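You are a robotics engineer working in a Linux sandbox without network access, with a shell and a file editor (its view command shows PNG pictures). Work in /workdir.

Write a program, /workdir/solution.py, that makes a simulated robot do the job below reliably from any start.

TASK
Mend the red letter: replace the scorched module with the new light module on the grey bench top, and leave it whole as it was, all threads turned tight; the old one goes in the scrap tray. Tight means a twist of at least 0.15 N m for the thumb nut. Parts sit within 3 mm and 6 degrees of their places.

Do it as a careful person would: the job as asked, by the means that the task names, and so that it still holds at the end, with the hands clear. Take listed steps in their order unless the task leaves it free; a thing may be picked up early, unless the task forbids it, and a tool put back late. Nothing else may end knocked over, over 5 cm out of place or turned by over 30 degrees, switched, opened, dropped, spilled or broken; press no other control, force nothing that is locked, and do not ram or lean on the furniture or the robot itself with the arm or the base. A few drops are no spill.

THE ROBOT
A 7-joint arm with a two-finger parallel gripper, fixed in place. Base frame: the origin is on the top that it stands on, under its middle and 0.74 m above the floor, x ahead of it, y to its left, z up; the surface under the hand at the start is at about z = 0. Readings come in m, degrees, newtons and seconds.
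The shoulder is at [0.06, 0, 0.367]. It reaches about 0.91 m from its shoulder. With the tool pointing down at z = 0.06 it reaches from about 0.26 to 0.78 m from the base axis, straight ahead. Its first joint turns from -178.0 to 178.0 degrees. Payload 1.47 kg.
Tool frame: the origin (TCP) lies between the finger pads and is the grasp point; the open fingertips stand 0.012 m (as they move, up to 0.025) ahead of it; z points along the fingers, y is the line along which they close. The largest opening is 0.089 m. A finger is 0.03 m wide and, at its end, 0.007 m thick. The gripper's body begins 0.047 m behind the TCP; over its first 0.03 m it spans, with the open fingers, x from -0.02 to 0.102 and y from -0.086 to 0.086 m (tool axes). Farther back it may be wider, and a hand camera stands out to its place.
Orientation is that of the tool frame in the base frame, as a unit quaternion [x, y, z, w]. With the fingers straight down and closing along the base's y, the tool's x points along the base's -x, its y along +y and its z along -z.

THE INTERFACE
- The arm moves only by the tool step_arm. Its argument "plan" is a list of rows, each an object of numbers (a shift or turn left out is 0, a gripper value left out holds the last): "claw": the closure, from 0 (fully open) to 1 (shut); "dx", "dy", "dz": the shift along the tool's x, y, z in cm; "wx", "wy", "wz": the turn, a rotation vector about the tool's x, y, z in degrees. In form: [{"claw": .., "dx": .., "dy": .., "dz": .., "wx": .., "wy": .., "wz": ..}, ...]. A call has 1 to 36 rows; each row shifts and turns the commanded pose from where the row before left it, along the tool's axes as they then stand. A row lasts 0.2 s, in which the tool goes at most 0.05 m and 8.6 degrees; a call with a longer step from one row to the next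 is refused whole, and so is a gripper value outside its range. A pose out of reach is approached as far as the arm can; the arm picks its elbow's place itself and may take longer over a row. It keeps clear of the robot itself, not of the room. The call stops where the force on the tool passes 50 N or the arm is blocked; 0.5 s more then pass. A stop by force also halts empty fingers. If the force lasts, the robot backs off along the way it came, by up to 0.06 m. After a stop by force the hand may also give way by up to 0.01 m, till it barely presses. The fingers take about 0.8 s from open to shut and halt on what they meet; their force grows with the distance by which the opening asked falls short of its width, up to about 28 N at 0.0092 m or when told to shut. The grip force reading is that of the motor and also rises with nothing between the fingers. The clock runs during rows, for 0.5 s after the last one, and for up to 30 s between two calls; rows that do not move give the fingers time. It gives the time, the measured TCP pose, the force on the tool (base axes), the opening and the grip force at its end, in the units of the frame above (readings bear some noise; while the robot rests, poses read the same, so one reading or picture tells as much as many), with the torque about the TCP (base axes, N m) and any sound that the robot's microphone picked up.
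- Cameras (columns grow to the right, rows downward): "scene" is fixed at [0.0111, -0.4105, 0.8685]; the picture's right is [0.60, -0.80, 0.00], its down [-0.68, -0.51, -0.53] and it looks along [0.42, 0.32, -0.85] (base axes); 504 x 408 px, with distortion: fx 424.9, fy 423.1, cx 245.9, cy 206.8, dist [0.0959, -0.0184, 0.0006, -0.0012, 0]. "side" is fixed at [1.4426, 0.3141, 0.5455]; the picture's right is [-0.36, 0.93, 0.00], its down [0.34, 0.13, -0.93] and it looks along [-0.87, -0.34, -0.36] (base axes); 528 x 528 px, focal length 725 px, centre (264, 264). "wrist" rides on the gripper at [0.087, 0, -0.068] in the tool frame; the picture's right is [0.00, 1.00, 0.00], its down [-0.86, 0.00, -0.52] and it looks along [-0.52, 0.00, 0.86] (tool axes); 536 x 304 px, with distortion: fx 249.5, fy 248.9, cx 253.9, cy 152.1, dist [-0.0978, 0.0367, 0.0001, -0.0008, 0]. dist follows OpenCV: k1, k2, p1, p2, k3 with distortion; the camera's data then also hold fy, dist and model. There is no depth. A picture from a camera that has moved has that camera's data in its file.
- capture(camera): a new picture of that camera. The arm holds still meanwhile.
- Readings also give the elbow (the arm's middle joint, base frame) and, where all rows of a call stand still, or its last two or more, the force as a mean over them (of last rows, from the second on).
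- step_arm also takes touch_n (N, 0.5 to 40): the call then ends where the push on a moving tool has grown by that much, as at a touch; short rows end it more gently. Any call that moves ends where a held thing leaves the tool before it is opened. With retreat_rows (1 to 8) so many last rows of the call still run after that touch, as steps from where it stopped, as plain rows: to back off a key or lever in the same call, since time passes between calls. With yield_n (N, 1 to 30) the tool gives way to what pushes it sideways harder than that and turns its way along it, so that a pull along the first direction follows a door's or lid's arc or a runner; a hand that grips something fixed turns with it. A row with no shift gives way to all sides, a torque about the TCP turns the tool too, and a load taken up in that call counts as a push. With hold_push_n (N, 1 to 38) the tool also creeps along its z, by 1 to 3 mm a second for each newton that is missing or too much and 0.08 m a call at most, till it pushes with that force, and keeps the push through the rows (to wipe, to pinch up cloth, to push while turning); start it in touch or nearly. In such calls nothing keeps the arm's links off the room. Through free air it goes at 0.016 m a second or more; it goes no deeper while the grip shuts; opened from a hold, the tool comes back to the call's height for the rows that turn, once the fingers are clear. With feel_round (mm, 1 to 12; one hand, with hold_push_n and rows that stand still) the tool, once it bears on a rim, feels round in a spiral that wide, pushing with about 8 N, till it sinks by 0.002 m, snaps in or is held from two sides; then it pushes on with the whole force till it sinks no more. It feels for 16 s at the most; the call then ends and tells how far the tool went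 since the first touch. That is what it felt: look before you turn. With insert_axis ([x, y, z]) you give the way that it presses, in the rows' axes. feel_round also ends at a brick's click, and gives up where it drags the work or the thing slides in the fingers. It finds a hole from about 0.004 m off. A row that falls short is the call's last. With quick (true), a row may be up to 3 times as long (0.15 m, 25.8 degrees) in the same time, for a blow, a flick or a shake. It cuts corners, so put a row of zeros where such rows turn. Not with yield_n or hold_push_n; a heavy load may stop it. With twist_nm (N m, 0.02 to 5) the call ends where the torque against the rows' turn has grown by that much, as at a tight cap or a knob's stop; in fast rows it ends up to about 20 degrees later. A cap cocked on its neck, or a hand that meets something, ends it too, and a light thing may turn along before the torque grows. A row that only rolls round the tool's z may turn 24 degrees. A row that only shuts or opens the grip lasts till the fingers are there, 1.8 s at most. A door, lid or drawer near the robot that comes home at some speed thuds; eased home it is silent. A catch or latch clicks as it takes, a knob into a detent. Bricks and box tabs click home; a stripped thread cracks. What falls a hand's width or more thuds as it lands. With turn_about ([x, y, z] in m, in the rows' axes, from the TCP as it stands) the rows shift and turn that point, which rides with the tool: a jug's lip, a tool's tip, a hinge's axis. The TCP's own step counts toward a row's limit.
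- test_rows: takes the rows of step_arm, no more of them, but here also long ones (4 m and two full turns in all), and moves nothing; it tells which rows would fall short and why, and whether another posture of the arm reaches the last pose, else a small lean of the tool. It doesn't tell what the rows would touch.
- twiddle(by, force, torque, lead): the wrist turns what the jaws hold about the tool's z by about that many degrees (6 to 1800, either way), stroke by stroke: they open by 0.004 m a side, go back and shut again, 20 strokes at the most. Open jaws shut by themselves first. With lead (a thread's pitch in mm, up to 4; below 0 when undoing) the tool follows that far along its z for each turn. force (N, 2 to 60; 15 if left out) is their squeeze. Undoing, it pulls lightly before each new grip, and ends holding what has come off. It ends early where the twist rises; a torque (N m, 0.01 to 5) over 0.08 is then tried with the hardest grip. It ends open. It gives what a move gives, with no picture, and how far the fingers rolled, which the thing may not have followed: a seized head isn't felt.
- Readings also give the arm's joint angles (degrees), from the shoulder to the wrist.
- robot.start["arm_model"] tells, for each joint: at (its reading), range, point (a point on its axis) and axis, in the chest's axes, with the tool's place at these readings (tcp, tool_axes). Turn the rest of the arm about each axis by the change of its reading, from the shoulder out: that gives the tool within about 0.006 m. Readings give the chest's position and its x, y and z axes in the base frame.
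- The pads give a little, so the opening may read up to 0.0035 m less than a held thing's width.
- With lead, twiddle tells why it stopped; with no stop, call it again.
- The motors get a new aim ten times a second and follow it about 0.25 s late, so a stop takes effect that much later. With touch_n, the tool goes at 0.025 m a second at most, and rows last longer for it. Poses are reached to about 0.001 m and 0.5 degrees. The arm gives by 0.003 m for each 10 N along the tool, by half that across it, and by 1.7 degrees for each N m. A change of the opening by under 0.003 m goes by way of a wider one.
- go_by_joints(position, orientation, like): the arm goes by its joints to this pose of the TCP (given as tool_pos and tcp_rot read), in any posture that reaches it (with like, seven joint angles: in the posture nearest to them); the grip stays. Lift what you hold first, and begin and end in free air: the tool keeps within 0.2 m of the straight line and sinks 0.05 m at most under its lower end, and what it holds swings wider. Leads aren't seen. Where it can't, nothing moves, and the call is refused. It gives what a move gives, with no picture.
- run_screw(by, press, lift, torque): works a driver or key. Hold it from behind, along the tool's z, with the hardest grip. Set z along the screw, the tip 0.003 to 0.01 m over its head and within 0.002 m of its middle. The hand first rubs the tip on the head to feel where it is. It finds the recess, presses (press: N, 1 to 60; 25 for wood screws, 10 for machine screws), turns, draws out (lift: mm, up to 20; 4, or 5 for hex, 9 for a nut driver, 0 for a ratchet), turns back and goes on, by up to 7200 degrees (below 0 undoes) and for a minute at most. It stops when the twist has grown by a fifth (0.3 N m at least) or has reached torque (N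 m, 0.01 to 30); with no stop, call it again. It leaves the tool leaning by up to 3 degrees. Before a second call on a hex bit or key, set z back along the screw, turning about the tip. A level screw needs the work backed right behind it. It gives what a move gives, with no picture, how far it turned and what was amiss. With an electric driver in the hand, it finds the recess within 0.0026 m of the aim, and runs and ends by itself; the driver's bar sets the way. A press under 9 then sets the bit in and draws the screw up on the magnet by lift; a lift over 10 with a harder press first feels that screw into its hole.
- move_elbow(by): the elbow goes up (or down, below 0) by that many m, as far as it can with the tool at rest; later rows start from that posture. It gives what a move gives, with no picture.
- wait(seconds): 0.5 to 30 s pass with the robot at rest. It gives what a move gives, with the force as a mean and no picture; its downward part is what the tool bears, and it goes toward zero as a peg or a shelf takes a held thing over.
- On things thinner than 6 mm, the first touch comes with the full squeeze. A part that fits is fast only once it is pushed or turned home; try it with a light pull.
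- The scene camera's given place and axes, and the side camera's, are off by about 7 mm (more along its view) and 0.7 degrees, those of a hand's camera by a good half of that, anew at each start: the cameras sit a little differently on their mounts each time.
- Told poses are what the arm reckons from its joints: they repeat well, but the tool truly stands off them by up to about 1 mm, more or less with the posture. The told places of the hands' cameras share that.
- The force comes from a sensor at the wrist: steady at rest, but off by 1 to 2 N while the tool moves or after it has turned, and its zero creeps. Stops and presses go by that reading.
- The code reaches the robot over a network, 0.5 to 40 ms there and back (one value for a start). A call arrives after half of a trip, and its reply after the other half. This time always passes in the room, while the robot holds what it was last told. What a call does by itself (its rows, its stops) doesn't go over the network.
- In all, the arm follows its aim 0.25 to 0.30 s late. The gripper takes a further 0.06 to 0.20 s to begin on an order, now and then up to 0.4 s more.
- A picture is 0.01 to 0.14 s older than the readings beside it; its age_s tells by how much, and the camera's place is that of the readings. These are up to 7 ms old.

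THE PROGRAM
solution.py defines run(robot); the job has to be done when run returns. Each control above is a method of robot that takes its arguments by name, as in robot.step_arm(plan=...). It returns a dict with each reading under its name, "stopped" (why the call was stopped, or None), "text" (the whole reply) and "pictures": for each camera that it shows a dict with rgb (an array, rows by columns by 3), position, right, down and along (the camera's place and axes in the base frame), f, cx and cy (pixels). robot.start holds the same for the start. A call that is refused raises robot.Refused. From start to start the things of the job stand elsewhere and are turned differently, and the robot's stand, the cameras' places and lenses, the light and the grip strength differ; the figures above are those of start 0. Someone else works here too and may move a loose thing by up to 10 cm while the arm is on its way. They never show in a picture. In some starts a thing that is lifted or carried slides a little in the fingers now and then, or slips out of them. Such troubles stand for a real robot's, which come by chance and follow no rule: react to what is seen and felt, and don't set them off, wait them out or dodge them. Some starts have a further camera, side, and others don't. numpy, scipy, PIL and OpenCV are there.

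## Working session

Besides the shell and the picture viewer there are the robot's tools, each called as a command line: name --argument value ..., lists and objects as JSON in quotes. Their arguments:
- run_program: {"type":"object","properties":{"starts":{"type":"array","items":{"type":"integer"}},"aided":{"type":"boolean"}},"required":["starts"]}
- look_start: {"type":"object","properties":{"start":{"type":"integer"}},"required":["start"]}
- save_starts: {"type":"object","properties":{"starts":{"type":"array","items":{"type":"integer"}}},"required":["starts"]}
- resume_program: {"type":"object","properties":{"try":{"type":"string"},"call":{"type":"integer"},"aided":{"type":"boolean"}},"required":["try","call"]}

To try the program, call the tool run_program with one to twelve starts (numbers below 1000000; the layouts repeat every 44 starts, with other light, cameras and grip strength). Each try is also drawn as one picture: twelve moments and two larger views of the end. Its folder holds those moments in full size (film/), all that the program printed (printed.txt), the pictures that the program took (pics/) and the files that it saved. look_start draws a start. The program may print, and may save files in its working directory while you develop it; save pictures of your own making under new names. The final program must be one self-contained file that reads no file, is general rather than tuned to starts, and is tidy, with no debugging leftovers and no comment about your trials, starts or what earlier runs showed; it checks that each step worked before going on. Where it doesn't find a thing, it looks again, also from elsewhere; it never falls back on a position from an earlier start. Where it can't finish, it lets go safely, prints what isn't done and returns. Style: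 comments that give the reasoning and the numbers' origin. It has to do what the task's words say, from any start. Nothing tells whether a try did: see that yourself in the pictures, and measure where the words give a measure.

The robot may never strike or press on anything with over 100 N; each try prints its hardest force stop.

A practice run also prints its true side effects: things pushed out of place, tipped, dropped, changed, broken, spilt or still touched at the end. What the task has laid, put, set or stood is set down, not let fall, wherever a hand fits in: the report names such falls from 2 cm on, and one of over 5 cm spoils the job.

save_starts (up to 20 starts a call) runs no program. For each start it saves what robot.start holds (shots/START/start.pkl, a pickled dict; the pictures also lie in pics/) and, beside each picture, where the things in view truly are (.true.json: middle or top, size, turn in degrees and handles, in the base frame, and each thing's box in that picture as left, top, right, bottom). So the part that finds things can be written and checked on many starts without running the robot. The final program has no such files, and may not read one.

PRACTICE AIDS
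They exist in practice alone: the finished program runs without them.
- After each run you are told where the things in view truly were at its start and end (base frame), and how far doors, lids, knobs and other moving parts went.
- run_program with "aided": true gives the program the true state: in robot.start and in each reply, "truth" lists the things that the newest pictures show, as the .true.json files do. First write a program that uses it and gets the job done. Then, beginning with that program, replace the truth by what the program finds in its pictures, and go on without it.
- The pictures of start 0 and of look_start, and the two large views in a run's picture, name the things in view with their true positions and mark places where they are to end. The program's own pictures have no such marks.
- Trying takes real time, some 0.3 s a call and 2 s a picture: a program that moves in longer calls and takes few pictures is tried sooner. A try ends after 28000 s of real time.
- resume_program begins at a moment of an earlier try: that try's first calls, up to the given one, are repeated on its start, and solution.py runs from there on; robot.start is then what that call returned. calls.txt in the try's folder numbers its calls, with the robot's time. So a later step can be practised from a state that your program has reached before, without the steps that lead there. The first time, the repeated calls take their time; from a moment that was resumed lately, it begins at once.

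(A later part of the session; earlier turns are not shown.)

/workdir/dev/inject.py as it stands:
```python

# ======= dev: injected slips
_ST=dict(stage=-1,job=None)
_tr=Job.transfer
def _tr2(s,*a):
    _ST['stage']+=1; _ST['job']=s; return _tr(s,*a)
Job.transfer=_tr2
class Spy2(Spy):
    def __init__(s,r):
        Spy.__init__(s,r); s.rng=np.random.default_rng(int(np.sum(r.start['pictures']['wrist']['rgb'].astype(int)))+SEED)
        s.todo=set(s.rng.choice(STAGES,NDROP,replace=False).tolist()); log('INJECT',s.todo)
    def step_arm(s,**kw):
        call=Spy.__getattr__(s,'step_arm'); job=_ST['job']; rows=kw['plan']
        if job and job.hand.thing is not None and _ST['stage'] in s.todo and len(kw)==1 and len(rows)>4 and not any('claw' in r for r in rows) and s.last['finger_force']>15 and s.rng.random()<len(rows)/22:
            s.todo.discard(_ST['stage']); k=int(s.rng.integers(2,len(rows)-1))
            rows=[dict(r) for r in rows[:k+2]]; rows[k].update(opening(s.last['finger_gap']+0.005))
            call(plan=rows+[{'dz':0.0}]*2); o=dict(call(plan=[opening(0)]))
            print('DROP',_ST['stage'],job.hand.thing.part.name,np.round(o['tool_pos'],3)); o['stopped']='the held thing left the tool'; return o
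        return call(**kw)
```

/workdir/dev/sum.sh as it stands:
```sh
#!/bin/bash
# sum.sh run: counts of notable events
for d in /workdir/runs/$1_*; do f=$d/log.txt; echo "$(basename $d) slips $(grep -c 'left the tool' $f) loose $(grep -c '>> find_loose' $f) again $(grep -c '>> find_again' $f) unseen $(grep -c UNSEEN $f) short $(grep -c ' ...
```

```bash
cd /workdir; dev/sum.sh 028; sed -n '/>> fit_new_module/,$p' runs/028_start292/log.txt | grep -v "^[0-9]* *fit\|cap\|search\|#[0-9]* step\|fallen 4\|test_rows" | cut -c1-130 | tail -42
```

```text
028_start265 slips 1 loose 2 again 0 unseen 0 short 0 refused 0 fetch 11 insert 5 rub 2 heard  maxF 6
028_start266 slips 1 loose 1 again 0 unseen 0 short 0 refused 0 fetch 11 insert 5 rub 2 heard  maxF 6
028_start283 slips 1 loose 1 again 0 unseen 0 short 0 refused 0 fetch 12 insert 6 rub 1 heard  maxF 6
028_start286 slips 0 loose 0 again 0 unseen 0 short 0 refused 0 fetch 10 insert 5 rub 1 heard  maxF 5
028_start292 slips 0 loose 1 again 1 unseen 1 short 0 refused 4 fetch 6 insert 0 rub 0 heard  maxF 8
028_start295 slips 0 loose 1 again 2 unseen 2 short 0 refused 0 fetch 11 insert 5 rub 2 heard  maxF 8
028_start299 slips 0 loose 0 again 0 unseen 1 short 0 refused 0 fetch 11 insert 6 rub 2 heard  maxF 11
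028_start301 slips 0 loose 0 again 0 unseen 0 short 0 refused 0 fetch 10 insert 5 rub 1 heard  maxF 9
028_start303 slips 0 loose 0 again 0 unseen 0 short 0 refused 0 fetch 11 insert 6 rub 2 heard  maxF 6
028_start304 slips 1 loose 1 again 0 unseen 0 short 0 refused 0 fetch 11 insert 5 rub 1 heard  maxF 5
028_start307 slips 0 loose 0 again 1 unseen 1 short 0 refused 0 fetch 11 insert 5 rub 0 heard  maxF 18
028_start336 slips 0 loose 0 again 0 unseen 0 short 0 refused 1 fetch 10 insert 5 rub 0 heard  maxF 8
908    plan_joints cost 1.45 worst 0.03 opt 0 h 0.17 [-131.  -40.   28.  171.   24.   48.  112.] 0.8s
910 #320 go_b  t589 (-16.2 -227.3 199.7 y122.8 t0.1) F [-0.2, -0.2, 0.1] T [-0.07, -0.17, 0.0] g88.7/0 q [-130, -40, 26, 171, 22, 
912    blobs yellowness [ 160. -185.   85.] [  25. -142.   13.]
916 >> look_round
916    plan_rows n12 cost 137.35 worst 31.28 opt 5 0.1s
917    plan_joints cost 28.43 worst 23.94 opt 3 h 0.17 [ -16.   49. -123.  138. -140.  -78. -102.] 1.0s
918    plan_joints cost 39.07 worst 34.60 opt 3 h 0.20 [ -20.   47. -120.  130. -140.  -81.  -99.] 1.0s
919    plan_joints cost 65.23 worst 60.74 opt 3 h 0.22 [ -25.   45. -109.  132. -135.  -73.  -99.] 1.1s
920    plan_joints cost 100.33 worst 95.84 opt 3 h 0.25 [ -30.   45. -106.  124. -136.  -77.  -96.] 1.1s
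921    plan_joints cost 138.58 worst 134.08 opt 3 h 0.27 [ -37.   46.  -96.  123. -131.  -72.  -96.] 1.2s
921    plan_rows n12 cost 135.76 worst 22.82 opt 9 0.1s
922    plan_joints cost 4.00 worst 0.86 opt 1 h 0.17 [ -29.   46. -113.  147. -133.  -65.  154.] 1.0s
928 #324 go_b  t605 (-141.6 -310.6 284.8 y132.0 t16.3) F [-0.5, 0.5, -0.2] T [-0.16, -0.2, 0.02] g88.7/0 q [-106, -27, -14, 154, -
929 #325 go_b  t606 (-161.8 -379.2 205.2 y154.3 t27.9) F [0.2, -0.3, 0.1] T [-0.07, -0.09, -0.04] g88.7/0 q [-82, -3, -45, 152, -5
930 #326 go_b  t608 (-101.0 -344.8 162.8 y-172.7 t23.1) F [-0.4, 0.0, 0.1] T [-0.06, -0.14, 0.0] g88.7/0 q [-54, 21, -80, 149, -96
931 #327 go_b  t609 (-41.7 -217.4 239.7 y-149.3 t0.4) F [-0.3, 0.2, 0.2] T [-0.06, -0.11, 0.01] g88.7/0 q [-30, 48, -113, 147, -13
933    plan_rows n12 cost 0.93 worst 0.00 opt 4 0.1s
935    plan_rows n12 cost 5.93 worst 3.00 opt 3 0.1s
936    plan_joints cost 5.01 worst 0.72 opt 3 h 0.17 [ -16.   49. -123.  138. -140.  -78.  -12.] 1.0s
940 #333 go_b  t622 (1.8 -233.2 320.6 y31.0 t0.1) F [0.3, -0.1, 0.2] T [0.03, 0.04, -0.01] g88.7/0 q [-15, 48, -124, 138, -141, -7
946    fallen 7 [  25. -142.   13.] (24.4 -141.8 0.2 y95.9 t2.0) tilt 2 share 0.66
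946    FOUND light module (24.4 -141.8 -0.0 y95.9 t0.0) tilt 0 mid [  24.36 -141.84    5.5 ]
946 >> pick light module(24.4 -141.8 -0.0 y95.9 t0.0)
946 >> grasp light module(24.4 -141.8 -0.0 y95.9 t0.0)
948    plan_rows n2 cost 135.84 worst 32.38 opt 0 0.1s
949    plan_joints cost 143.83 worst 39.35 opt 0 h 0.17 [ -31.   33.  -94.  177.  -98.  -33. -122.] 1.0s
950    plan_joints cost 144.61 worst 39.35 opt 0 h 0.20 [ -31.   33.  -94.  177.  -98.  -33. -122.] 1.1s
951    plan_joints cost 144.33 worst 39.35 opt 0 h 0.22 [ -31.   33.  -94.  177.  -98.  -33. -122.] 1.1s
952    plan_joints cost 144.08 worst 39.35 opt 0 h 0.25 [ -31.   33.  -94.  177.  -98.  -33. -122.] 1.2s
953    plan_joints cost 143.90 worst 39.35 opt 0 h 0.27 [ -31.   33.  -94.  177.  -98.  -33. -122.] 1.0s
953 >> pick light module(24.4 -141.8 -0.0 y95.9 t0.0)
953 >> grasp light module(24.4 -141.8 -0.0 y95.9 t0.0)
954    plan_rows n144 cost 118.25 worst 13.17 opt 72 1.0s
956    plan_joints cost 34.43 worst 27.67 opt 143 h 0.17 [ -10.   50. -107.  128.   23.  109.  138.] 1.5s
957    plan_joints cost 84.75 worst 77.84 opt 143 h 0.20 [-18.  51. -96. 127.  28. 102. 140.] 1.4s
959    plan_joints cost 42.02 worst 33.17 opt 143 h 0.22 [-147.   13.   47.  127.   -8.   85. -174.] 1.4s
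960    plan_joints cost 178.35 worst 69.18 opt 143 h 0.25 [-146.   15.   47.  120.   -9.   90. -174.] 1.3s
961    plan_joints cost 196.83 worst 89.89 opt 5 h 0.27 [-143.    5.   51.  134.   -9.   82. -182.] 1.3s
961 PRINT Stopped, because the arm has no room for the move. Not done: fit the new module; put back the reflector plate; put back 
961 >> give_up
961 >> let_go
969 END
```

```bash
cd /workdir && for r in 026_start224 026_start244 026_start258 028_start299 028_start283; do echo == $r; grep "UNSEEN\|left the tool\|FOUND\|>> find_\(again\|loose\)\|>> let_go\|out of reach" runs/$r/log.txt | sed -e 's/ F \[[^]]*\] T \[[^]]*\]//' -e 's/ q \[[^]]*\]//'| cut -c1-140; done
```

```text
== 026_start224
857    confirm red shell (395.2 24.4 0.0 y-179.6 t0.0) -> (395.2 24.4 0.0 y-179.6 t0.0) share 0.14 UNSEEN
857 >> find_again red shell(395.2 24.4 0.0 y-179.6 t0.0)
857 >> find_loose red shell(395.2 24.4 0.0 y-179.6 t0.0)
876    FOUND red shell (472.7 -33.4 -0.0 y177.7 t0.0) tilt 0 mid [472.74 -33.37  20.  ]
== 026_start244
1143 >> let_go
1148 >> find_loose thumb nut(202.0 -144.7 55.2 y-59.4 t0.2)
1200    FOUND thumb nut (211.9 -142.2 60.9 y61.6 t90.0) tilt 90 mid [ 205.72 -138.9    60.86]
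1228 >> find_loose thumb nut(433.4 -41.1 7.4 y-58.2 t39.8)
1260    FOUND thumb nut (423.9 -41.0 0.0 y13.6 t0.0) tilt 0 mid [423.89 -40.98   7.  ]
== 026_start258
809    confirm light module (496.8 -314.7 0.1 y131.2 t0.3) -> (496.8 -314.7 0.1 y131.2 t0.3) share 0.28 UNSEEN
809 >> find_loose light module(496.8 -314.7 0.1 y131.2 t0.3)
841    FOUND light module (498.3 -320.6 0.0 y101.0 t0.0) tilt 0 mid [ 498.34 -320.57    5.5 ]
== 028_start299
1570    confirm letter (202.0 -264.6 -0.0 y179.5 t0.0) -> (202.0 -264.6 -0.0 y179.5 t0.0) share 0.61 UNSEEN
== 028_start283
775 #292 step n=25 t506 (399.0 -243.8 135.3 y15.3 t0.3) g0.0/23 {'stopped': 'stopped in row 13: the held thing left the tool; the commanded 
775 >> let_go
777 >> find_loose reflector plate(364.7 -203.5 119.9 y105.4 t0.0)
795    FOUND reflector plate (417.6 -174.5 2.0 y80.5 t0.0) tilt 0 mid [ 417.6  -174.48    4.03]
```

```bash
cd /workdir; wc -l src/*.py; cat dev/build.sh; cat src/i_job.py
```

```text
   104 src/a_head.py
   194 src/b_parts.py
   164 src/c_view.py
   219 src/d_search.py
   171 src/e_body.py
    68 src/e_room.py
   270 src/f_arm.py
   305 src/g_eyes.py
   293 src/h_hand.py
   319 src/i_job.py
  2107 total
#!/bin/bash
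# build.sh [extra dev files]: dev build with logging;  build.sh final: tidy build; build.sh inject SEED NDROP STAGES
cd /workdir
if [ "$1" = final ]; then cat src/[a-z]_*.py > solution.py
elif [ "$1" = inject ]; then (cat src/[a-z]_*.py dev/wrap.py dev/main.py; echo "SEED,NDROP,STAGES=$2,$3,${4:-list(range(10))}"; cat dev/inject.py) > solution.py
else cat src/[a-z]_*.py "$@" dev/wrap.py dev/main.py > solution.py; fi
python -c "import ast;ast.parse(open('solution.py').read())" && wc -l solution.py
# ---------------------------------------------------------------- the job

# The nut is bored out over its first 3 mm, so it rides on the stud's end at this height.
# From there it takes 6 turns of 1 mm pitch to reach the shell.
NUT_LEAD_IN, PITCH = 0.003, 0.001
NUT_FREE = STUD_TOP - NUT_LEAD_IN
THREAD = 360 * (NUT_FREE - SHELL_TOP) / PITCH
# Twists: one that a free nut doesn't take; the 0.15 N m asked, with the 0.03 by which a reading may be off;
# and the one aimed for, at which a weak grip slips.
STIFF, TIGHT, AMPLE = 0.1, 0.18, 0.24
# Free places on the plaque, clear of the fingers that grip shell and plate.
NUT_RESTS = ((0.065, 0.085), (0.065, 0.025), (0.025, 0.060), (0.025, 0.100))
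# The plate is parked across the crook of the shell, where the fingertips have room to pass it.
# Its centre of mass then lies 0.02 within its supports.
ACROSS_SHELL = flat(-0.0114, -0.0466, SHELL_HEIGHT, -165)
# The task allows 3 mm and 6 degrees; a little is kept back for the error of measuring.
SEAT_SHIFT, SEAT_TURN = 0.0026, 5
ATTEMPTS = 6


def roll_rows(angle, per_row=ROW_ROLL):
    count = max(1, int(np.ceil(abs(angle) / per_row)))
    return [{"wz": float(angle / count)} for _ in range(count)]


class Job:
    def __init__(self, robot):
        self.scene = Scene()
        self.arm = Arm(robot, self.scene.room)
        self.eyes = Eyes(self.arm, self.scene)
        self.hand = Hand(self.arm, self.eyes, self.scene)
        self.letter, self.cradle = self.scene.letter, None
        self.sweeps = (180, 120, 60, 30)

    def steps(self):
        scene = self.scene
        return [("find the letter", self.eyes.survey),
                ("take off the first thumb nut", partial(self.take_off_nut, scene.nuts[0])),
                ("take off the second thumb nut", partial(self.take_off_nut, scene.nuts[1])),
                ("take off the shell", self.take_off_shell),
                ("take off the reflector plate", self.take_off_plate),
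                ("put the scorched module in the scrap tray", self.scrap_old_module),
                ("fit the new module", self.fit_new_module),
                ("put back the reflector plate", self.put_back_plate),
                ("put back the shell", self.put_back_shell),
                ("screw the first thumb nut tight", partial(self.put_back_nut, scene.nuts[0], STUDS[0])),
                ("screw the second thumb nut tight", partial(self.put_back_nut, scene.nuts[1], STUDS[1])),
                ("check the finished letter", self.check_letter)]

    # ------------------------------------------------------------ moving a thing, whatever befalls it

    def transfer(self, thing, base, put):
        """Pick the thing up and call put, until that tells that it lies on the base as it should."""
        for _ in range(ATTEMPTS):
            try:
                if self.fetch(thing) and put():
                    return
                if self.hand.thing is thing:
                    # Either it or the base isn't where it is thought to be: begin afresh with an empty hand.
                    self.put_aside(thing)
                    self.eyes.find_again(base)
            except Lost:
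                self.hand.let_go()
                self.eyes.find_loose(thing)
            except OutOfReach:
                if not self.on_stud(thing):
                    raise
                # The arm has less room than foreseen: leave the nut on its stud, and go on with shorter strokes.
                self.sweeps = self.sweeps[1:] or self.sweeps
                self.hand.let_go()
                thing.hand_to(self.letter)
        raise Trouble(f"the {thing.part.name} couldn't be brought to its place")

    def fetch(self, thing):
        """Get the thing into the hand, upright and in its proper grip; tells whether that worked."""
        for _ in range(ATTEMPTS):
            if self.on_stud(thing):
                if self.unscrew(thing):
                    return True
                continue
            try:
                if tilt_of(thing.pose) < (2 if thing.part.small else 30):
                    if self.hand.pick(thing, GRIPS[thing.part], TOO_TIGHT / 2 if thing.part.small else TOO_TIGHT):
                        return True
                    continue
            except OutOfReach:
                pass
            if not thing.part.small:
                raise Trouble(f"the {thing.part.name} lies where it can't be gripped")
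            scrap = thing.part is SCORCHED_MODULE
            if self.hand.pick(thing, leaning_grips(thing, not scrap)):
                if scrap:
                    return True
                self.put_aside(thing)
        return False

    def put_aside(self, thing):
        """Set the held thing on the bare bench, with room for the fingers beside it; tells whether it is upright."""
        for margin in (0.07, 0.03) if thing.part.small else (0.04, 0.022):
            if self.hand.set_down(None, self.places_aside(thing, margin)):
                return thing.upright
        raise Trouble(f"there is no free place for the {thing.part.name}")

    def places_aside(self, thing, margin):
        outline, yaws = thing.part.shape.points, range(-180, 180, 30)
        if thing.part is RED_SHELL:
            outline = np.vstack([outline, apply(ACROSS_SHELL, PLATE.points)])
        if not thing.part.small:
            return self.scene.free_places(thing, outline, yaws, margin)
        # A small thing is set down as upright as the hand can lean; it topples the rest of the way.
        held = min((down(0, 0, 0, 0) @ turn(y=lean) @ thing.seat for lean in LEANS), key=tilt_of)
        return [Place(spot.seat @ turn(z=yaw) @ self.resting(thing, held), spot.cost)
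                for spot in self.scene.free_places(thing, outline, [0], margin)[:6] for yaw in yaws]

    @staticmethod
    def resting(thing, pose):
        """The same attitude, with the thing's middle over the origin and its lowest corner on the ground."""
        return shift(*-apply(pose, thing.part.middle)[:2], -apply(pose, thing.part.corners)[:, 2].min()) @ pose

    def seat(self, thing, seats, above, mouth):
        """Put the held thing into one of its seats on the letter; tells whether it then sits right."""
        place = self.hand.bring(self.letter, [Place(seat) for seat in seats], above)
        if place is None or not self.hand.insert(place.seat, mouth, 0.002):
            return False
        self.hand.release(self.letter, self.letter.pose @ place.seat)
        step, rotation = change(thing.seat, place.seat)
        return norm(step) < SEAT_SHIFT and norm(rotation) < SEAT_TURN

    # ------------------------------------------------------------ the thumb nuts

    def on_stud(self, thing):
        seat = inv(self.letter.pose) @ thing.pose
        return (thing.part is THUMB_NUT and tilt_of(seat) < 45 and SHELL_TOP - 0.003 < seat[2, 3] < STUD_TOP + 0.002
                and min(apart(seat, shift(*stud)) for stud in STUDS) < 0.004)

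    def new_grip(self, angle, lower=0.0):
        """Let go of the nut, roll back by that angle and grip it again, that much lower."""
        lowering = [{"dz": float(100 * lower)}] if lower > 0.001 else []
        self.arm.roll([opening(NUT_WIDTH + 0.008), *lowering, *roll_rows(angle), opening(0)])
        if self.arm.gap < NUT_WIDTH - 0.005:
            raise Lost("the thumb nut fell off its stud")

    def unscrew(self, nut):
        """Turn a nut off its stud and hold it just above; tells whether it could be gripped.

        The first stroke is a half one: gripped anew across it, the nut is centred both ways.
        """
        nut.pose = flat(*nut.pose[:3, 3], yaw_of(nut.pose))
        grip = self.hand.grasp(nut, [upright_grip(0, 0, NUT_TIPS, roll, NUT_WIDTH, cost, -sweep)
                                     for roll, sweep, cost in strokes(self.sweeps)])
        if grip is None:
            return False
        angle, to_go = grip.sweep / 2, 360 * (NUT_FREE - nut.pose[2, 3]) / PITCH
        while to_go > -1.2 * THREAD:
            # The hand rises after the nut, never before it, so that it presses the loose plaque down.
            rise = PITCH * np.clip(to_go, 0, -angle) / 360
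            self.arm.roll([*roll_rows(angle), {"dz": float(-100 * rise)}])
            nut.pose, to_go = raised(nut.pose, rise), to_go + angle
            if to_go < -120:
                # The letter weighs more than this pull.
                low = self.arm.pose
                if not self.arm.feel(raised(low, 0.006), 3, 0.001):
                    nut.pose = self.arm.pose @ inv(grip.pose)
                    self.hand.take_over(nut)
                    return True
                self.arm.move(low)
            self.new_grip(-angle)
            angle = grip.sweep
        raise Trouble("the thumb nut doesn't come off")

    def screw_down(self, sweep):
        """Turn the held nut down its stud; tells whether it went all the way and is tight."""
        angle, turned = sweep / 2, 0
        slid = self.hand.thing.seat[2, 3] - GRIPS[THUMB_NUT][0].pose[2, 3]
        while turned < 2 * THREAD:
            sink, first = PITCH * np.clip(THREAD - turned, 0, angle) / 360, yaw_of(self.arm.pose)
            # A stop comes late, so the last turn is made slowly.
            rows = [{"dz": float(100 * sink)}, *roll_rows(angle, ROW_ROLL if turned < THREAD - 400 else 10)]
            stiff = self.arm.roll(rows, twist_nm=STIFF)
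            if stiff:
                angle = wrap(first - yaw_of(self.arm.pose) - 90) + 90
            self.new_grip(-angle, slid)
            angle, turned, slid = sweep, turned + angle, 0
            if stiff:
                # Stiff well before its thread ends, it is cocked and must not be forced.
                home = turned > THREAD - 540
                twist, rolled = self.wring(AMPLE if home else STIFF, min(sweep, 45))
                if twist > (TIGHT if home else STIFF):
                    return home
                self.new_grip(-rolled)
                turned += rolled
        return False

    def wring(self, enough, angle):
        """Roll on until the nut takes that twist, by that angle at most. Gives the highest twist, and the roll.

        After a long roll the reading may be off by 0.1, and after a stop the wrist springs back.
        So this goes by small steps, and reads at rest.
        """
        twist, rolled = 0, 0
        while twist <= enough and rolled < angle:
            self.arm.roll(roll_rows(3))
            twist, rolled = max(twist, self.arm.twist), rolled + 3
        return twist, rolled

    def take_off_nut(self, nut):
        def put():
            rests = [flat(x, y, PLAQUE_TOP, yaw) for x, y in NUT_RESTS for yaw in range(0, 360, 45)]
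            free = [Place(rest) for rest in rests if all(
                apart(self.letter.pose @ rest, other.pose) > 0.05 for other in self.scene.nuts if other is not nut)]
            return self.hand.set_down(self.letter, free) and nut.upright

        self.eyes.sight_letter()
        self.transfer(nut, self.letter, put)

    def put_back_nut(self, nut, stud):
        def put():
            place = self.hand.bring(self.letter, [Place(flat(*stud, NUT_FREE, roll), cost, sweep)
                                                  for roll, sweep, cost in strokes(self.sweeps)], 0.025)
            if place is None or not self.hand.insert(place.seat, NUT_LEAD_IN, NUT_LEAD_IN / 2):
                return False
            tight = self.screw_down(place.sweep)
            seat = shift(*stud, SHELL_TOP if tight else NUT_FREE)
            self.hand.release(self.letter, self.letter.pose @ seat)
            return tight and norm(change(nut.seat, seat)[0]) < SEAT_SHIFT

        self.eyes.sight_letter()
        self.transfer(nut, self.letter, put)

    # ------------------------------------------------------------ shell, plate and modules

    def take_off_shell(self):
        self.eyes.take_overview()
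        self.eyes.sight_letter()
        self.eyes.map_bench()
        self.transfer(self.scene.shell, None, partial(self.put_aside, self.scene.shell))

    def take_off_plate(self):
        plate, shell = self.scene.plate, self.scene.shell
        self.eyes.sight_letter()
        self.transfer(plate, shell, lambda: self.hand.set_down(shell, [Place(ACROSS_SHELL)]) and plate.upright)

    def find_scorched(self):
        view = self.eyes.sight_letter()
        top = lifted(np.vstack([oblong(0.03, 0.014), oblong(0.012, 0.014)]), MODULE_HEIGHT)
        shades = [np.median(view.colours(view.project(apply(module.pose, top)))) for module in self.scene.modules]
        if min(shades) > 0.6 * np.median(shades):
            raise Trouble("no module looks scorched")
        old = self.scene.modules[np.argmin(shades)]
        old.part, self.cradle = SCORCHED_MODULE, old.seat
        return old

    def scrap_old_module(self):
        def in_tray():
            x, y, z = apply(inv(tray.pose) @ old.pose, old.part.middle)
            return abs(x) < TRAY_LENGTH / 2 - TRAY_FLOOR and abs(y) < TRAY_WIDTH / 2 - TRAY_FLOOR and z < TRAY_HEIGHT

        def put():
            places = [Place(flat(0, 0, TRAY_FLOOR, yaw) @ self.resting(old, old.pose)) for yaw in range(0, 360, 30)]
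            return self.hand.set_down(tray, places) and in_tray()

        tray = self.scene.tray
        self.eyes.find_on_bench(tray)
        old = self.find_scorched()
        try:
            self.transfer(old, tray, put)
        except OutOfReach:
            # Where it has slipped into a corner of the tray, the fingers have no room, and no need.
            if not (self.hand.empty and in_tray()):
                raise

    def fit_new_module(self):
        module, seats = self.scene.new_module, [self.cradle, self.cradle @ turn(z=180)]
        self.eyes.find_on_bench(module)
        self.transfer(module, self.letter, partial(self.seat, module, seats, 0.025, CRADLE_TOP - BOARD_TOP))

    def put_back_plate(self):
        plate, mouth = self.scene.plate, STUD_TOP - PLATE_SEAT
        self.eyes.sight_letter()
        self.transfer(plate, self.letter, partial(self.seat, plate, [shift(z=PLATE_SEAT)], mouth + SAG, mouth))

    def put_back_shell(self):
        # The studs meet the holes in its top when it is 0.014 over the plaque.
        shell, above = self.scene.shell, STUD_TOP - PLAQUE_TOP + SAG
        self.eyes.sight_letter()
        self.transfer(shell, self.letter, partial(self.seat, shell, [shift(z=PLAQUE_TOP)], above, 0.014))

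    def check_letter(self):
        view, shell = self.eyes.sight_letter(), self.scene.shell
        if not self.eyes.confirm(view, shell) or apart(shell.pose, self.letter.pose) > 0.003:
            raise Trouble("the shell isn't seen in its place")
        for stud in STUDS:
            # Where a lamp is mirrored in its top, only the rim keeps its colour.
            rim = apply(self.letter.pose, lifted(circle(*stud, NUT_FACE_RADIUS), SHELL_TOP + NUT_HEIGHT))
            if view.shows(rim).all() and yellowness(view.colours(view.project(rim))).max() < 0.3:
                raise Trouble("a thumb nut isn't seen on its stud")

    def give_up(self):
        """Leave nothing in the hand: what it holds goes on the bench, or else on what is under it."""
        with suppress(Trouble, self.arm.robot.Refused):
            if not self.hand.empty and not self.on_stud(self.hand.thing):
                self.put_aside(self.hand.thing)
        self.hand.let_go()


def run(robot):
    job = Job(robot)
    steps = job.steps()
    for done, (_, step) in enumerate(steps):
        try:
            step()
        except (Trouble, robot.Refused) as trouble:
            print(f"Stopped, because {trouble}. Not done: {'; '.join(name for name, _ in steps[done:])}.")
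            try:
                job.give_up()
            except (Trouble, robot.Refused) as further:
                print(f"The hand couldn't be drawn back, because {further}.")
            return
    print("The letter is mended.")
```

```bash
cd /workdir; cat src/f_arm.py src/e_body.py
```

```text
# ---------------------------------------------------------------- moving

# Just under what a row may do, and what a call may hold.
ROW_STEP, ROW_TURN, ROW_ROLL, ROWS_PER_CALL = 0.04, 8.0, 23.0, 36
FULL_GAP = 0.0887
# The arm follows its aim late: after two more rows it stands within 0.1 mm of where it stays.
SETTLE = [{"dz": 0.0}] * 2
# With the TCP this high, the fingers and what they hold pass 0.01 above the letter.
# Shell and plate go higher, since they may slide or tip that far and still be held.
TRAVEL_HEIGHT, SAG = 0.105, 0.03
# In a move by the joints the tool must keep near a straight line, which it does over this many degrees.
SWING_STAGE = 50
# Where the arm may change its posture: the TCP's height, and its least distance from the arm's axis.
STATIONS = np.array([(height, radius) for height in (0.17, 0.24, 0.32) for radius in (0.24, 0.36)])

# A way to an option: a path of rows, and then perhaps a change of posture and an onward path.
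Plan = namedtuple("Plan", "cost strain option path posture onward", defaults=[None] * 4)


def line(a, b, step=ROW_STEP, angle=ROW_TURN):
    """Evenly spaced poses after a, up to b."""
    way, rotation = change(a, b)
    count = int(max(1, np.ceil(norm(way) / step), np.ceil(norm(rotation) / angle)))
    return [changed(a, way * k / count, rotation * k / count) for k in range(1, count + 1)]


def through(poses, step=ROW_STEP, angle=ROW_TURN):
    return [pose for a, b in zip(poses, poses[1:]) for pose in line(a, b, step, angle)]


def at_least(pose, z):
    return at_height(pose, max(z, pose[2, 3]))


def drawn_back(pose, z):
    """The tool moved back along its fingers until it is that high."""
    return pose @ shift(z=max(0, z - pose[2, 3]) / pose[2, 2])


def crossings(a, b, last_joint):
    """Ways from a to b: straight, round the arm's axis, or in a wider bow; rolling either way."""
    (near, first), (far, second) = bearing(a[:3, 3]), bearing(b[:3, 3])
    leans = [change(down(0, 0, 0, yaw_of(pose)), pose)[1] for pose in (a, b)]
    short = wrap(yaw_of(b) - yaw_of(a))
    length = norm(b[:3, 3] - a[:3, 3])
    curves = ((0, 0), (0.5, 0), (1, 0), (1, 0.4 * min(length, 0.2)))
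    for roll in (short, short - np.copysign(360, short)):
        # The last joint takes up nearly all of a roll, and ends at 175 degrees.
        if abs(last_joint + second - first - roll) > 230:
            continue
        for round_share, bow in curves if length > 0.05 else curves[:1]:
            count = int(max((1 + round_share) * length / ROW_STEP,
                            (abs(roll) + norm(leans[1] - leans[0])) / ROW_TURN)) + 1
            path = []
            for t in np.arange(1, count + 1) / count:
                radius = near + t * (far - near) + bow * np.sin(np.pi * t)
                point = a[:3, 3] + t * (b[:3, 3] - a[:3, 3])
                on_arc = apply(flat(*SHOULDER[:2], point[2], first + t * (second - first)), (radius, 0, 0))
                point += round_share * (on_arc - point)
                path.append(changed(down(*point, yaw_of(a) + t * roll), 0, leans[0] + t * (leans[1] - leans[0])))
            yield path


def rows_along(path):
    rows = []
    for a, b in zip(path, path[1:]):
        step, rotation = change(np.eye(4), inv(a) @ b)
        rows.append(dict(zip(("dx", "dy", "dz", "wx", "wy", "wz"), map(float, (*step * 100, *rotation)))))
    return rows


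def opening(gap):
    """The row that asks the fingers for this gap."""
    return {"claw": float(np.clip(1 - gap / FULL_GAP, 0, 1))}


def unhindered(stopped):
    if stopped:
        raise Trouble(f"the arm was stopped ({stopped})")


class Arm:
    """The robot's calls, with the readings that they leave."""

    def __init__(self, robot, room):
        self.robot, self.body, self.room = robot, Body(robot.start), room
        self.mount = np.eye(4)
        # Balls in the tool's frame for what is held.
        self.load = np.zeros((0, 4))
        self.read(robot.start)

    def read(self, reply):
        self.pose = shift(*reply["tool_pos"])
        self.pose[:3, :3] = Rotation.from_quat(reply["tcp_rot"]).as_matrix()
        self.joints, self.gap = np.array(reply["joint angles"]), reply["finger_gap"]
        # The torque against a clockwise turn, as seen from above.
        self.twist = reply["wrist_torque"][2]
        stopped = reply["stopped"] or ""
        if "left the tool" in stopped:
            raise Lost("what was held slipped out of the fingers")
        if "out of reach" in reply["text"] or "robot's body" in stopped:
            raise OutOfReach("the arm fell short of a pose")
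        return stopped

    def run_rows(self, rows, **limits):
        """Gives the reason if the rows were stopped, else None."""
        for first in range(0, len(rows), ROWS_PER_CALL):
            stopped = self.read(self.robot.step_arm(plan=rows[first:first + ROWS_PER_CALL], **limits))
            if stopped:
                return stopped
        return None

    def follow(self, path):
        unhindered(self.run_rows(rows_along([self.pose, *path]) + SETTLE))

    def move(self, *goals, step=ROW_STEP):
        """Go in straight lines through free air."""
        self.follow(through([self.pose, *goals], step))

    def aloft(self, pose):
        """The pose drawn back to the travel height."""
        return drawn_back(pose, TRAVEL_HEIGHT + SAG * (len(self.load) > 0))

    def rise(self):
        if self.pose[2, 3] < self.aloft(self.pose)[2, 3] - 0.002:
            self.move(self.aloft(self.pose), step=0.02)

    def move_exactly(self, goal):
        """The arm goes in steps of 1 mm and 0.5 degrees: correct until the nearest step is reached."""
        for _ in range(4):
            self.move(goal)
            step, rotation = change(self.pose, goal)
            if np.abs(step[:2]).max() < 0.0005 and abs(rotation[2]) < 0.3:
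                break

    def feel(self, goal, force, step=0.002):
        """Go slowly to the goal, or until the push has grown by that force; tells whether it did."""
        stopped = self.run_rows(rows_along([self.pose, *line(self.pose, goal, step)]), touch_n=force)
        if stopped and "blocked" in stopped:
            raise Trouble(f"the arm was stopped ({stopped})")
        return bool(stopped)

    def roll(self, rows, **limits):
        """Run rows that roll the tool on the spot; where they run out of room, go back out of the corner."""
        first = self.pose
        try:
            return self.run_rows(rows, **limits)
        except OutOfReach:
            self.move(first)
            raise

    def rub(self):
        """Press lightly while spiralling out by 2 mm and in again, so that what stands on a rim finds its hole."""
        spiral = [self.pose @ shift(*apply(turn(z=1080 * t), (0.002 * np.sin(np.pi * t), 0, 0)))
                  for t in np.linspace(0, 1, 25)]
        self.run_rows(rows_along(spiral), hold_push_n=3)

    def open_to(self, gap):
        if abs(gap - self.gap) > 0.002:
            self.run_rows([opening(gap)])

    def look(self, camera="wrist"):
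        picture = self.robot.capture(camera=camera)["pictures"][camera]
        return View(picture, self.mount, self.pose, self.gap) if camera == "wrist" else View(picture)

    def way_out(self, pose, height, least_radius):
        """The path into the open: up to that height, and that far or more from the arm's axis."""
        back = self.aloft(pose)
        radius, direction = bearing(back[:3, 3])
        outwards = apply(turn(z=direction), (max(0, least_radius - radius), 0, 0))
        return through([pose, back, at_least(changed(back, outwards), height)], 0.02)

    def plan_rows(self, options, hand):
        """The best way by rows: across, and in from the travel height."""
        ways = []
        for index, (poses, _) in enumerate(options):
            end, work = self.aloft(poses[0]), through(poses, 0.02, 15)
            ways += [(index, across + line(end, poses[0], 0.02), work)
                     for across in crossings(self.pose, end, self.joints[6])]
        if not ways:
            return Plan(np.inf, np.inf)
        worst, mean, _ = self.body.trace(self.joints, [path + work for _, path, work in ways], hand, self.room)
        costs = worst + mean + [options[index][1] + 0.01 * len(path) for index, path, _ in ways]
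        index, path, _ = ways[costs.argmin()]
        return Plan(costs.min(), worst[costs.argmin()], index, path)

    def arrivals(self, options, hand, stations):
        """Plans that begin in a posture at one of the stations, and lead to an option by rows."""
        works = [through([poses[0], *poses], 0.02, 15) for poses, _ in options]
        postures = self.body.postures([work[0] for work in works])
        indices, postures = np.repeat(np.arange(len(options)), postures.shape[1]), postures.reshape(-1, 7)
        worst, mean, _ = self.body.trace(postures, [works[i] for i in indices], hand, self.room)
        # A short swing is preferred, and a forearm that isn't rolled, from which most places are reached.
        costs = (np.array([cost for _, cost in options])[indices] + EASY
                 + 0.002 * np.abs(postures - self.joints).max(1) + 0.004 * np.abs(postures[:, 4]))
        chosen = np.repeat(np.argsort(costs + worst + mean)[:50], len(stations))
        outs = [self.way_out(works[indices[k]][0], *stations[n % len(stations)]) for n, k in enumerate(chosen)]
        # Traced outwards, each posture gives the one from which rows should lead back to it.
        _, _, postures = self.body.trace(postures[chosen], outs, hand, self.room)
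        worst, mean, _ = self.body.trace(postures, [out[::-1] + works[i] for out, i in zip(outs, indices[chosen])],
                                         hand, self.room)
        return [Plan(costs[k] + mean[n] + 0.01 * len(outs[n]), worst[n], indices[k], None, postures[n],
                     outs[n][::-1] + works[indices[k]][:1]) for n, k in enumerate(chosen)]

    def plan_joints(self, options, hand, stations):
        """The best way with a change of posture, which is made from one station to another."""
        def room(points):
            return np.minimum(self.room(points), points[..., 2] - SHELL_TOP - NUT_HEIGHT) - 0.02

        arrivals, plans = self.arrivals(options, hand, stations), []
        postures = np.array([plan.posture for plan in arrivals])
        paths = [self.way_out(self.pose, *station) for station in stations]
        for path, leaving, _, left in zip(paths, *self.body.trace(self.joints, paths, hand, self.room)):
            swinging = np.max([self.body.strain(left + t * (postures - left), hand, room, by_rows=False)
                               for t in np.linspace(0, 1, 24)[1:]], 0)
            for plan, strain in zip(arrivals, swinging):
                strain = max(strain, leaving, plan.strain)
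                plans.append(plan._replace(cost=plan.cost + strain + 0.01 * len(path), strain=strain, path=path))
        return min(plans, key=lambda plan: plan.cost)

    def go(self, options, limit=TOO_TIGHT):
        """Go to the first pose of the best option, in a posture fit for its further poses.

        An option is a list of poses and a cost for choosing it. Gives the index of the one chosen.
        """
        hand, options = np.vstack([hand_balls(self.gap), self.load]), list(options)
        # The arm may place its elbow otherwise than foreseen, or refuse: then plan anew from where it is.
        for attempt in range(5):
            self.rise()
            plans = [] if attempt else [self.plan_rows(options, hand)]
            if attempt or plans[0].strain > EASY or plans[0].cost > min(cost for _, cost in options) + 2 * EASY:
                plans.append(self.plan_joints(options, hand, STATIONS + 0.025 * attempt))
            # A cramped posture has to be left, by a way that is no worse than it.
            bound = max(limit, self.body.strain(self.joints[None], hand, self.room)[0] + EASY)
            plans = [plan for plan in plans if plan.strain < bound]
            if plans:
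                with suppress(OutOfReach, self.robot.Refused):
                    index = self.carry_out(min(plans, key=lambda plan: plan.cost))
                    poses, cost = options[index]
                    if self.reaches(poses[1:]):
                        return index
                    options[index] = poses, cost + TOO_TIGHT
        raise OutOfReach("the arm has no room for the move")

    def reaches(self, poses):
        """Whether the arm itself finds that rows would take it through these poses."""
        return not poses or "fall short" not in self.robot.test_rows(plan=rows_along([self.pose, *poses]))["text"]

    def carry_out(self, plan):
        self.follow(plan.path)
        if plan.posture is not None:
            self.swing(self.joints, plan.posture)
            self.follow(line(self.pose, plan.onward[0]) + plan.onward[1:])
        return plan.option

    def swing(self, first, last):
        """Go by the joints from one posture to another. With a load, only short stages may be accepted."""
        span, goal = np.abs(last - first)[:6].max(), self.body.tools(self.body.frames(last[None]))[0]
        if span < SWING_STAGE:
            orientation = Rotation.from_matrix(goal[:3, :3]).as_quat()
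            try:
                return unhindered(self.read(self.robot.go_by_joints(
                    position=goal[:3, 3].tolist(), orientation=orientation.tolist(), like=last.tolist())))
            except self.robot.Refused:
                if span < SWING_STAGE / 4:
                    raise
        self.swing(first, (first + last) / 2)
        return self.swing((first + last) / 2, last)


# ---------------------------------------------------------------- the arm's geometry

SHOULDER = np.array([0.06, 0.0, 0.367])
# The robot's own stand, measured in pictures: the plate under the arm, and the mast on it.
STAND_LOW, STAND_TOP = 0.06, 0.10
STAND = Shape(1).solid(rectangle((-0.14, 0.14), (-0.135, 0.215)), STAND_LOW, STAND_TOP)
MAST, MAST_RADIUS = np.array([-0.095, 0.17]), 0.03
# The arm keeps further off the foot of its column than off the rest.
PEDESTAL_RADIUS, COLUMN_RADIUS, FOOT_RADIUS, FOOT_TOP = 0.115, 0.063, 0.08, 0.15
# The links as balls, sized to where the arm stops itself: the joint that carries the ball,
# its place from that joint with the arm stretched upright, and its radius.
SHOULDER_BALLS = np.array([(1, 0, 0.085, 0, 0.051), (1, 0, 0.075, 0.09, 0.058)])
ARM_BALLS = np.array([(3, 0, -0.025, 0, 0.075),                                 # elbow
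                      (4, 0, 0, -0.2, 0.045), (4, 0, 0, -0.11, 0.052),          # forearm
                      (4, 0, -0.065, -0.07, 0.038), (4, 0, -0.087, 0, 0.036),   # its bow
                      (5, 0, 0, 0, 0.045), (5, -0.037, -0.04, 0, 0.038)])       # wrist
# The arm may swing its elbow otherwise than foreseen, which changes all joints but the fourth.
JOINT_MARGINS = np.array([10, 10, 10, 3, 10, 10, 10])
# Strains up to the first figure leave ample room; beyond the second a move isn't made.
EASY, TOO_TIGHT = 1.0, 9.0
# Joint angles to begin a search from, for a tool straight ahead. Close to the stand only those with
# a rolled forearm reach, as that sets the wrist beside the tool instead of behind it.
POSTURES = np.array([(-swing, 5, swing, 150, roll, 25, 0) for swing, roll in (
    (0, 0), (25, 15), (50, 40), (20, 60), (40, 85), (10, 100), (25, 125), (10, -40), (10, -80), (10, -120))]
    + [(-114, 57, 81, 171, -93, 56, 0), (-65, 34, 83, 173, 94, -34, 0), (-45, 9, 66, 170, 128, -10, 0)], float)


def hand_balls(gap):
    """The hand as balls: x, y, z in the tool's frame, and radius."""
    finger, hinge, knuckle = gap / 2 + 0.010, gap / 2 + 0.028, 0.037 + gap / 3
    return np.array([
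        (0, gap / 2, 0.010, 0.016), (0, -gap / 2, 0.010, 0.016),        # fingertips
        (0, finger, -0.015, 0.018), (0, -finger, -0.015, 0.018),
        (0, hinge, -0.030, 0.022), (0, -hinge, -0.030, 0.022),
        (0, knuckle, -0.055, 0.020), (0, -knuckle, -0.055, 0.020),
        (0, 0.020, -0.100, 0.038), (0, -0.020, -0.100, 0.038),          # housing
        (0, 0, -0.170, 0.042), (0, 0, -0.245, 0.045),                   # flange and wrist
        (0.088, 0, -0.080, 0.027), (-0.040, 0, -0.100, 0.027)])         # camera, and the box opposite


def bearing(point):
    """Distance and direction of a point from the arm's first axis."""
    x, y = point[:2] - SHOULDER[:2]
    return np.hypot(x, y), np.degrees(np.arctan2(y, x))


def stand_distance(points):
    """How far points are from the robot's fixed parts."""
    ground, z = points[..., :2], points[..., 2]
    off_axis = norm(ground - SHOULDER[:2])
    return np.min([STAND.distance(np.eye(4), points), norm(ground - MAST) - MAST_RADIUS,
                   np.maximum(norm(ground) - PEDESTAL_RADIUS, z - STAND_LOW),
                   np.hypot(np.maximum(off_axis - FOOT_RADIUS, 0), np.maximum(z - FOOT_TOP, 0)),
                   np.hypot(off_axis, np.maximum(z - SHOULDER[2], 0)) - COLUMN_RADIUS], axis=0)


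def carried(frames, points):
    """Each point moved by its own frame."""
    return (frames[..., :3, :3] @ points[..., None])[..., 0] + frames[..., :3, 3]


def crowding(margin, wanted):
    """A cost that is 0 with the wanted margin and 10 with none left."""
    return 10 * np.maximum(1 - margin / wanted, 0) ** 2


class Body:
    """Kinematics for many postures at once, from the model that the robot gives."""

    def __init__(self, start):
        model = start["arm_model"]
        chest = shift(*start["chest position"])
        chest[:3, :3] = np.transpose(start["chest axes"])
        self.limits, self.points = np.array(model["range"]), apply(chest, model["point"])
        self.axes = np.array(model["axis"]) @ chest[:3, :3].T
        self.axes /= norm(self.axes)[:, None]
        tool = shift(*model["tcp"])
        tool[:3, :3] = Rotation.from_matrix(np.transpose(model["tool_axes"])).as_matrix()
        # Restate the model for all joints at 0.
        frames = self.frames(-np.array([model["at"]]))
        self.tool = frames[0, -1] @ chest @ tool
        (self.points,), (self.axes,) = self.lines(frames)

    def frames(self, joints):
        """How each link has moved from where it is with all joints at 0."""
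        frames = [np.eye(4)]
        for point, axis, angle in zip(self.points, self.axes, np.radians(joints).T[..., None, None]):
            twist = np.zeros((4, 4))
            twist[:3, :3], twist[:3, 3] = np.cross(np.eye(3), axis), np.cross(point, axis)
            frames.append(frames[-1] @ (np.eye(4) + np.sin(angle) * twist + (1 - np.cos(angle)) * (twist @ twist)))
        return np.stack(frames[1:], 1)

    def lines(self, frames):
        """Each joint's point and axis."""
        return carried(frames, self.points), (frames[..., :3, :3] @ self.axes[..., None])[..., 0]

    def tools(self, frames):
        return frames[:, -1] @ self.tool

    def joint_effects(self, frames):
        """How each joint moves the tool; a turn counts as a shift on a lever of 0.3 m."""
        points, axes = self.lines(frames)
        return np.concatenate([np.cross(axes, self.tools(frames)[:, None, :3, 3] - points), 0.3 * axes], -1)

    def middles(self, frames, balls):
        links = np.int32(balls[:, 0])
        return carried(frames[:, links], self.points[links] + balls[:, 1:4])

    def follow(self, joints, goals, stride=8):
        """Bring each posture to its goal by the least joint motion, as the arm does in rows.

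        No joint turns by more than the stride at a time. Also gives how far each falls short.
        """
        joints, short = np.array(joints), np.full(len(goals), np.inf)
        for _ in range(14):
            moving = np.flatnonzero(short > 0.0003)
            if not len(moving):
                break
            frames = self.frames(joints[moving])
            tools, aims = self.tools(frames), goals[moving]
            turns = Rotation.from_matrix(aims[:, :3, :3] @ tools[:, :3, :3].transpose(0, 2, 1)).as_rotvec()
            error = np.hstack([aims[:, :3, 3] - tools[:, :3, 3], 0.3 * turns])
            columns = self.joint_effects(frames)
            square = columns.transpose(0, 2, 1) @ columns + 2e-5 * np.eye(6)
            step = np.degrees(columns @ np.linalg.solve(square, error[..., None]))[..., 0]
            joints[moving] += step / np.maximum(1, np.abs(step).max(1, keepdims=True) / stride)
            short[moving] = norm(error)
        return joints, short

    def postures(self, goals):
        """For each goal a spread of postures, with the elbow swung and the forearm rolled either way."""
        kinds = np.vstack([POSTURES, POSTURES * (-1, 1, -1, 1, -1, 1, 1)])
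        goals, joints = np.repeat(goals, len(kinds), axis=0), np.tile(kinds, (len(goals), 1))
        joints[:, 0] += [bearing(goal[:3, 3])[1] for goal in goals]
        joints[:, 6] = [yaw_of(tool) - yaw_of(goal) for tool, goal in zip(self.tools(self.frames(joints)), goals)]
        joints, _ = self.follow(joints, goals, 30)
        joints[:, 6] = wrap(joints[:, 6])
        return joints.reshape(-1, len(kinds), 7)

    def strain(self, joints, hand, room, by_rows=True):
        """How near each posture comes to a joint's end, to the robot itself or to things in the room."""
        frames = self.frames(joints)
        middles = np.hstack([carried(self.tools(frames)[:, None], hand[:, :3]), self.middles(frames, ARM_BALLS)])
        radii = np.append(hand[:, 3], ARM_BALLS[:, 4])
        shoulder = norm(middles[:, :, None] - self.middles(frames, SHOULDER_BALLS)[:, None]) - SHOULDER_BALLS[:, 4]
        itself = np.minimum(stand_distance(middles), shoulder.min(-1))
        spare = (np.minimum(joints - self.limits[:, 0], self.limits[:, 1] - joints) / JOINT_MARGINS).min(1)
        # With upper arm and forearm both upright, the tool can't be leant sideways: a singular posture.
        effects = self.joint_effects(frames)
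        weakest = np.sqrt(np.abs(np.linalg.eigvalsh(effects.transpose(0, 2, 1) @ effects)[:, 0]))
        elbow_height = middles[:, len(hand), 2]
        return np.max([crowding(spare, 1), by_rows * crowding(weakest, 0.04), crowding((itself - radii).min(1), 0.02),
                       crowding((room(middles) - radii).min(1) + 0.005, 0.03), crowding(elbow_height - 0.3, 0.22)], 0)

    def trace(self, joints, paths, hand, room):
        """Follow the paths from one posture, or each from its own.

        Gives their worst strains, their mean strains (with a fine for being too tight), and the last postures.
        """
        worst, mean = np.zeros(len(paths)), np.zeros(len(paths))
        joints, lengths = np.broadcast_to(joints, (len(paths), 7)).copy(), np.array([len(path) for path in paths])
        for k in range(lengths.max()):
            alive = np.flatnonzero((k < lengths) & (worst < 30))
            if len(alive):
                joints[alive], error = self.follow(joints[alive], np.array([paths[i][k] for i in alive]))
                strain = self.strain(joints[alive], hand, room) + 100 * (error > 0.002)
                worst[alive] = np.maximum(worst[alive], strain)
                mean[alive] += strain / lengths[alive]
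        return worst, mean + 100 * (worst >= TOO_TIGHT), joints
```

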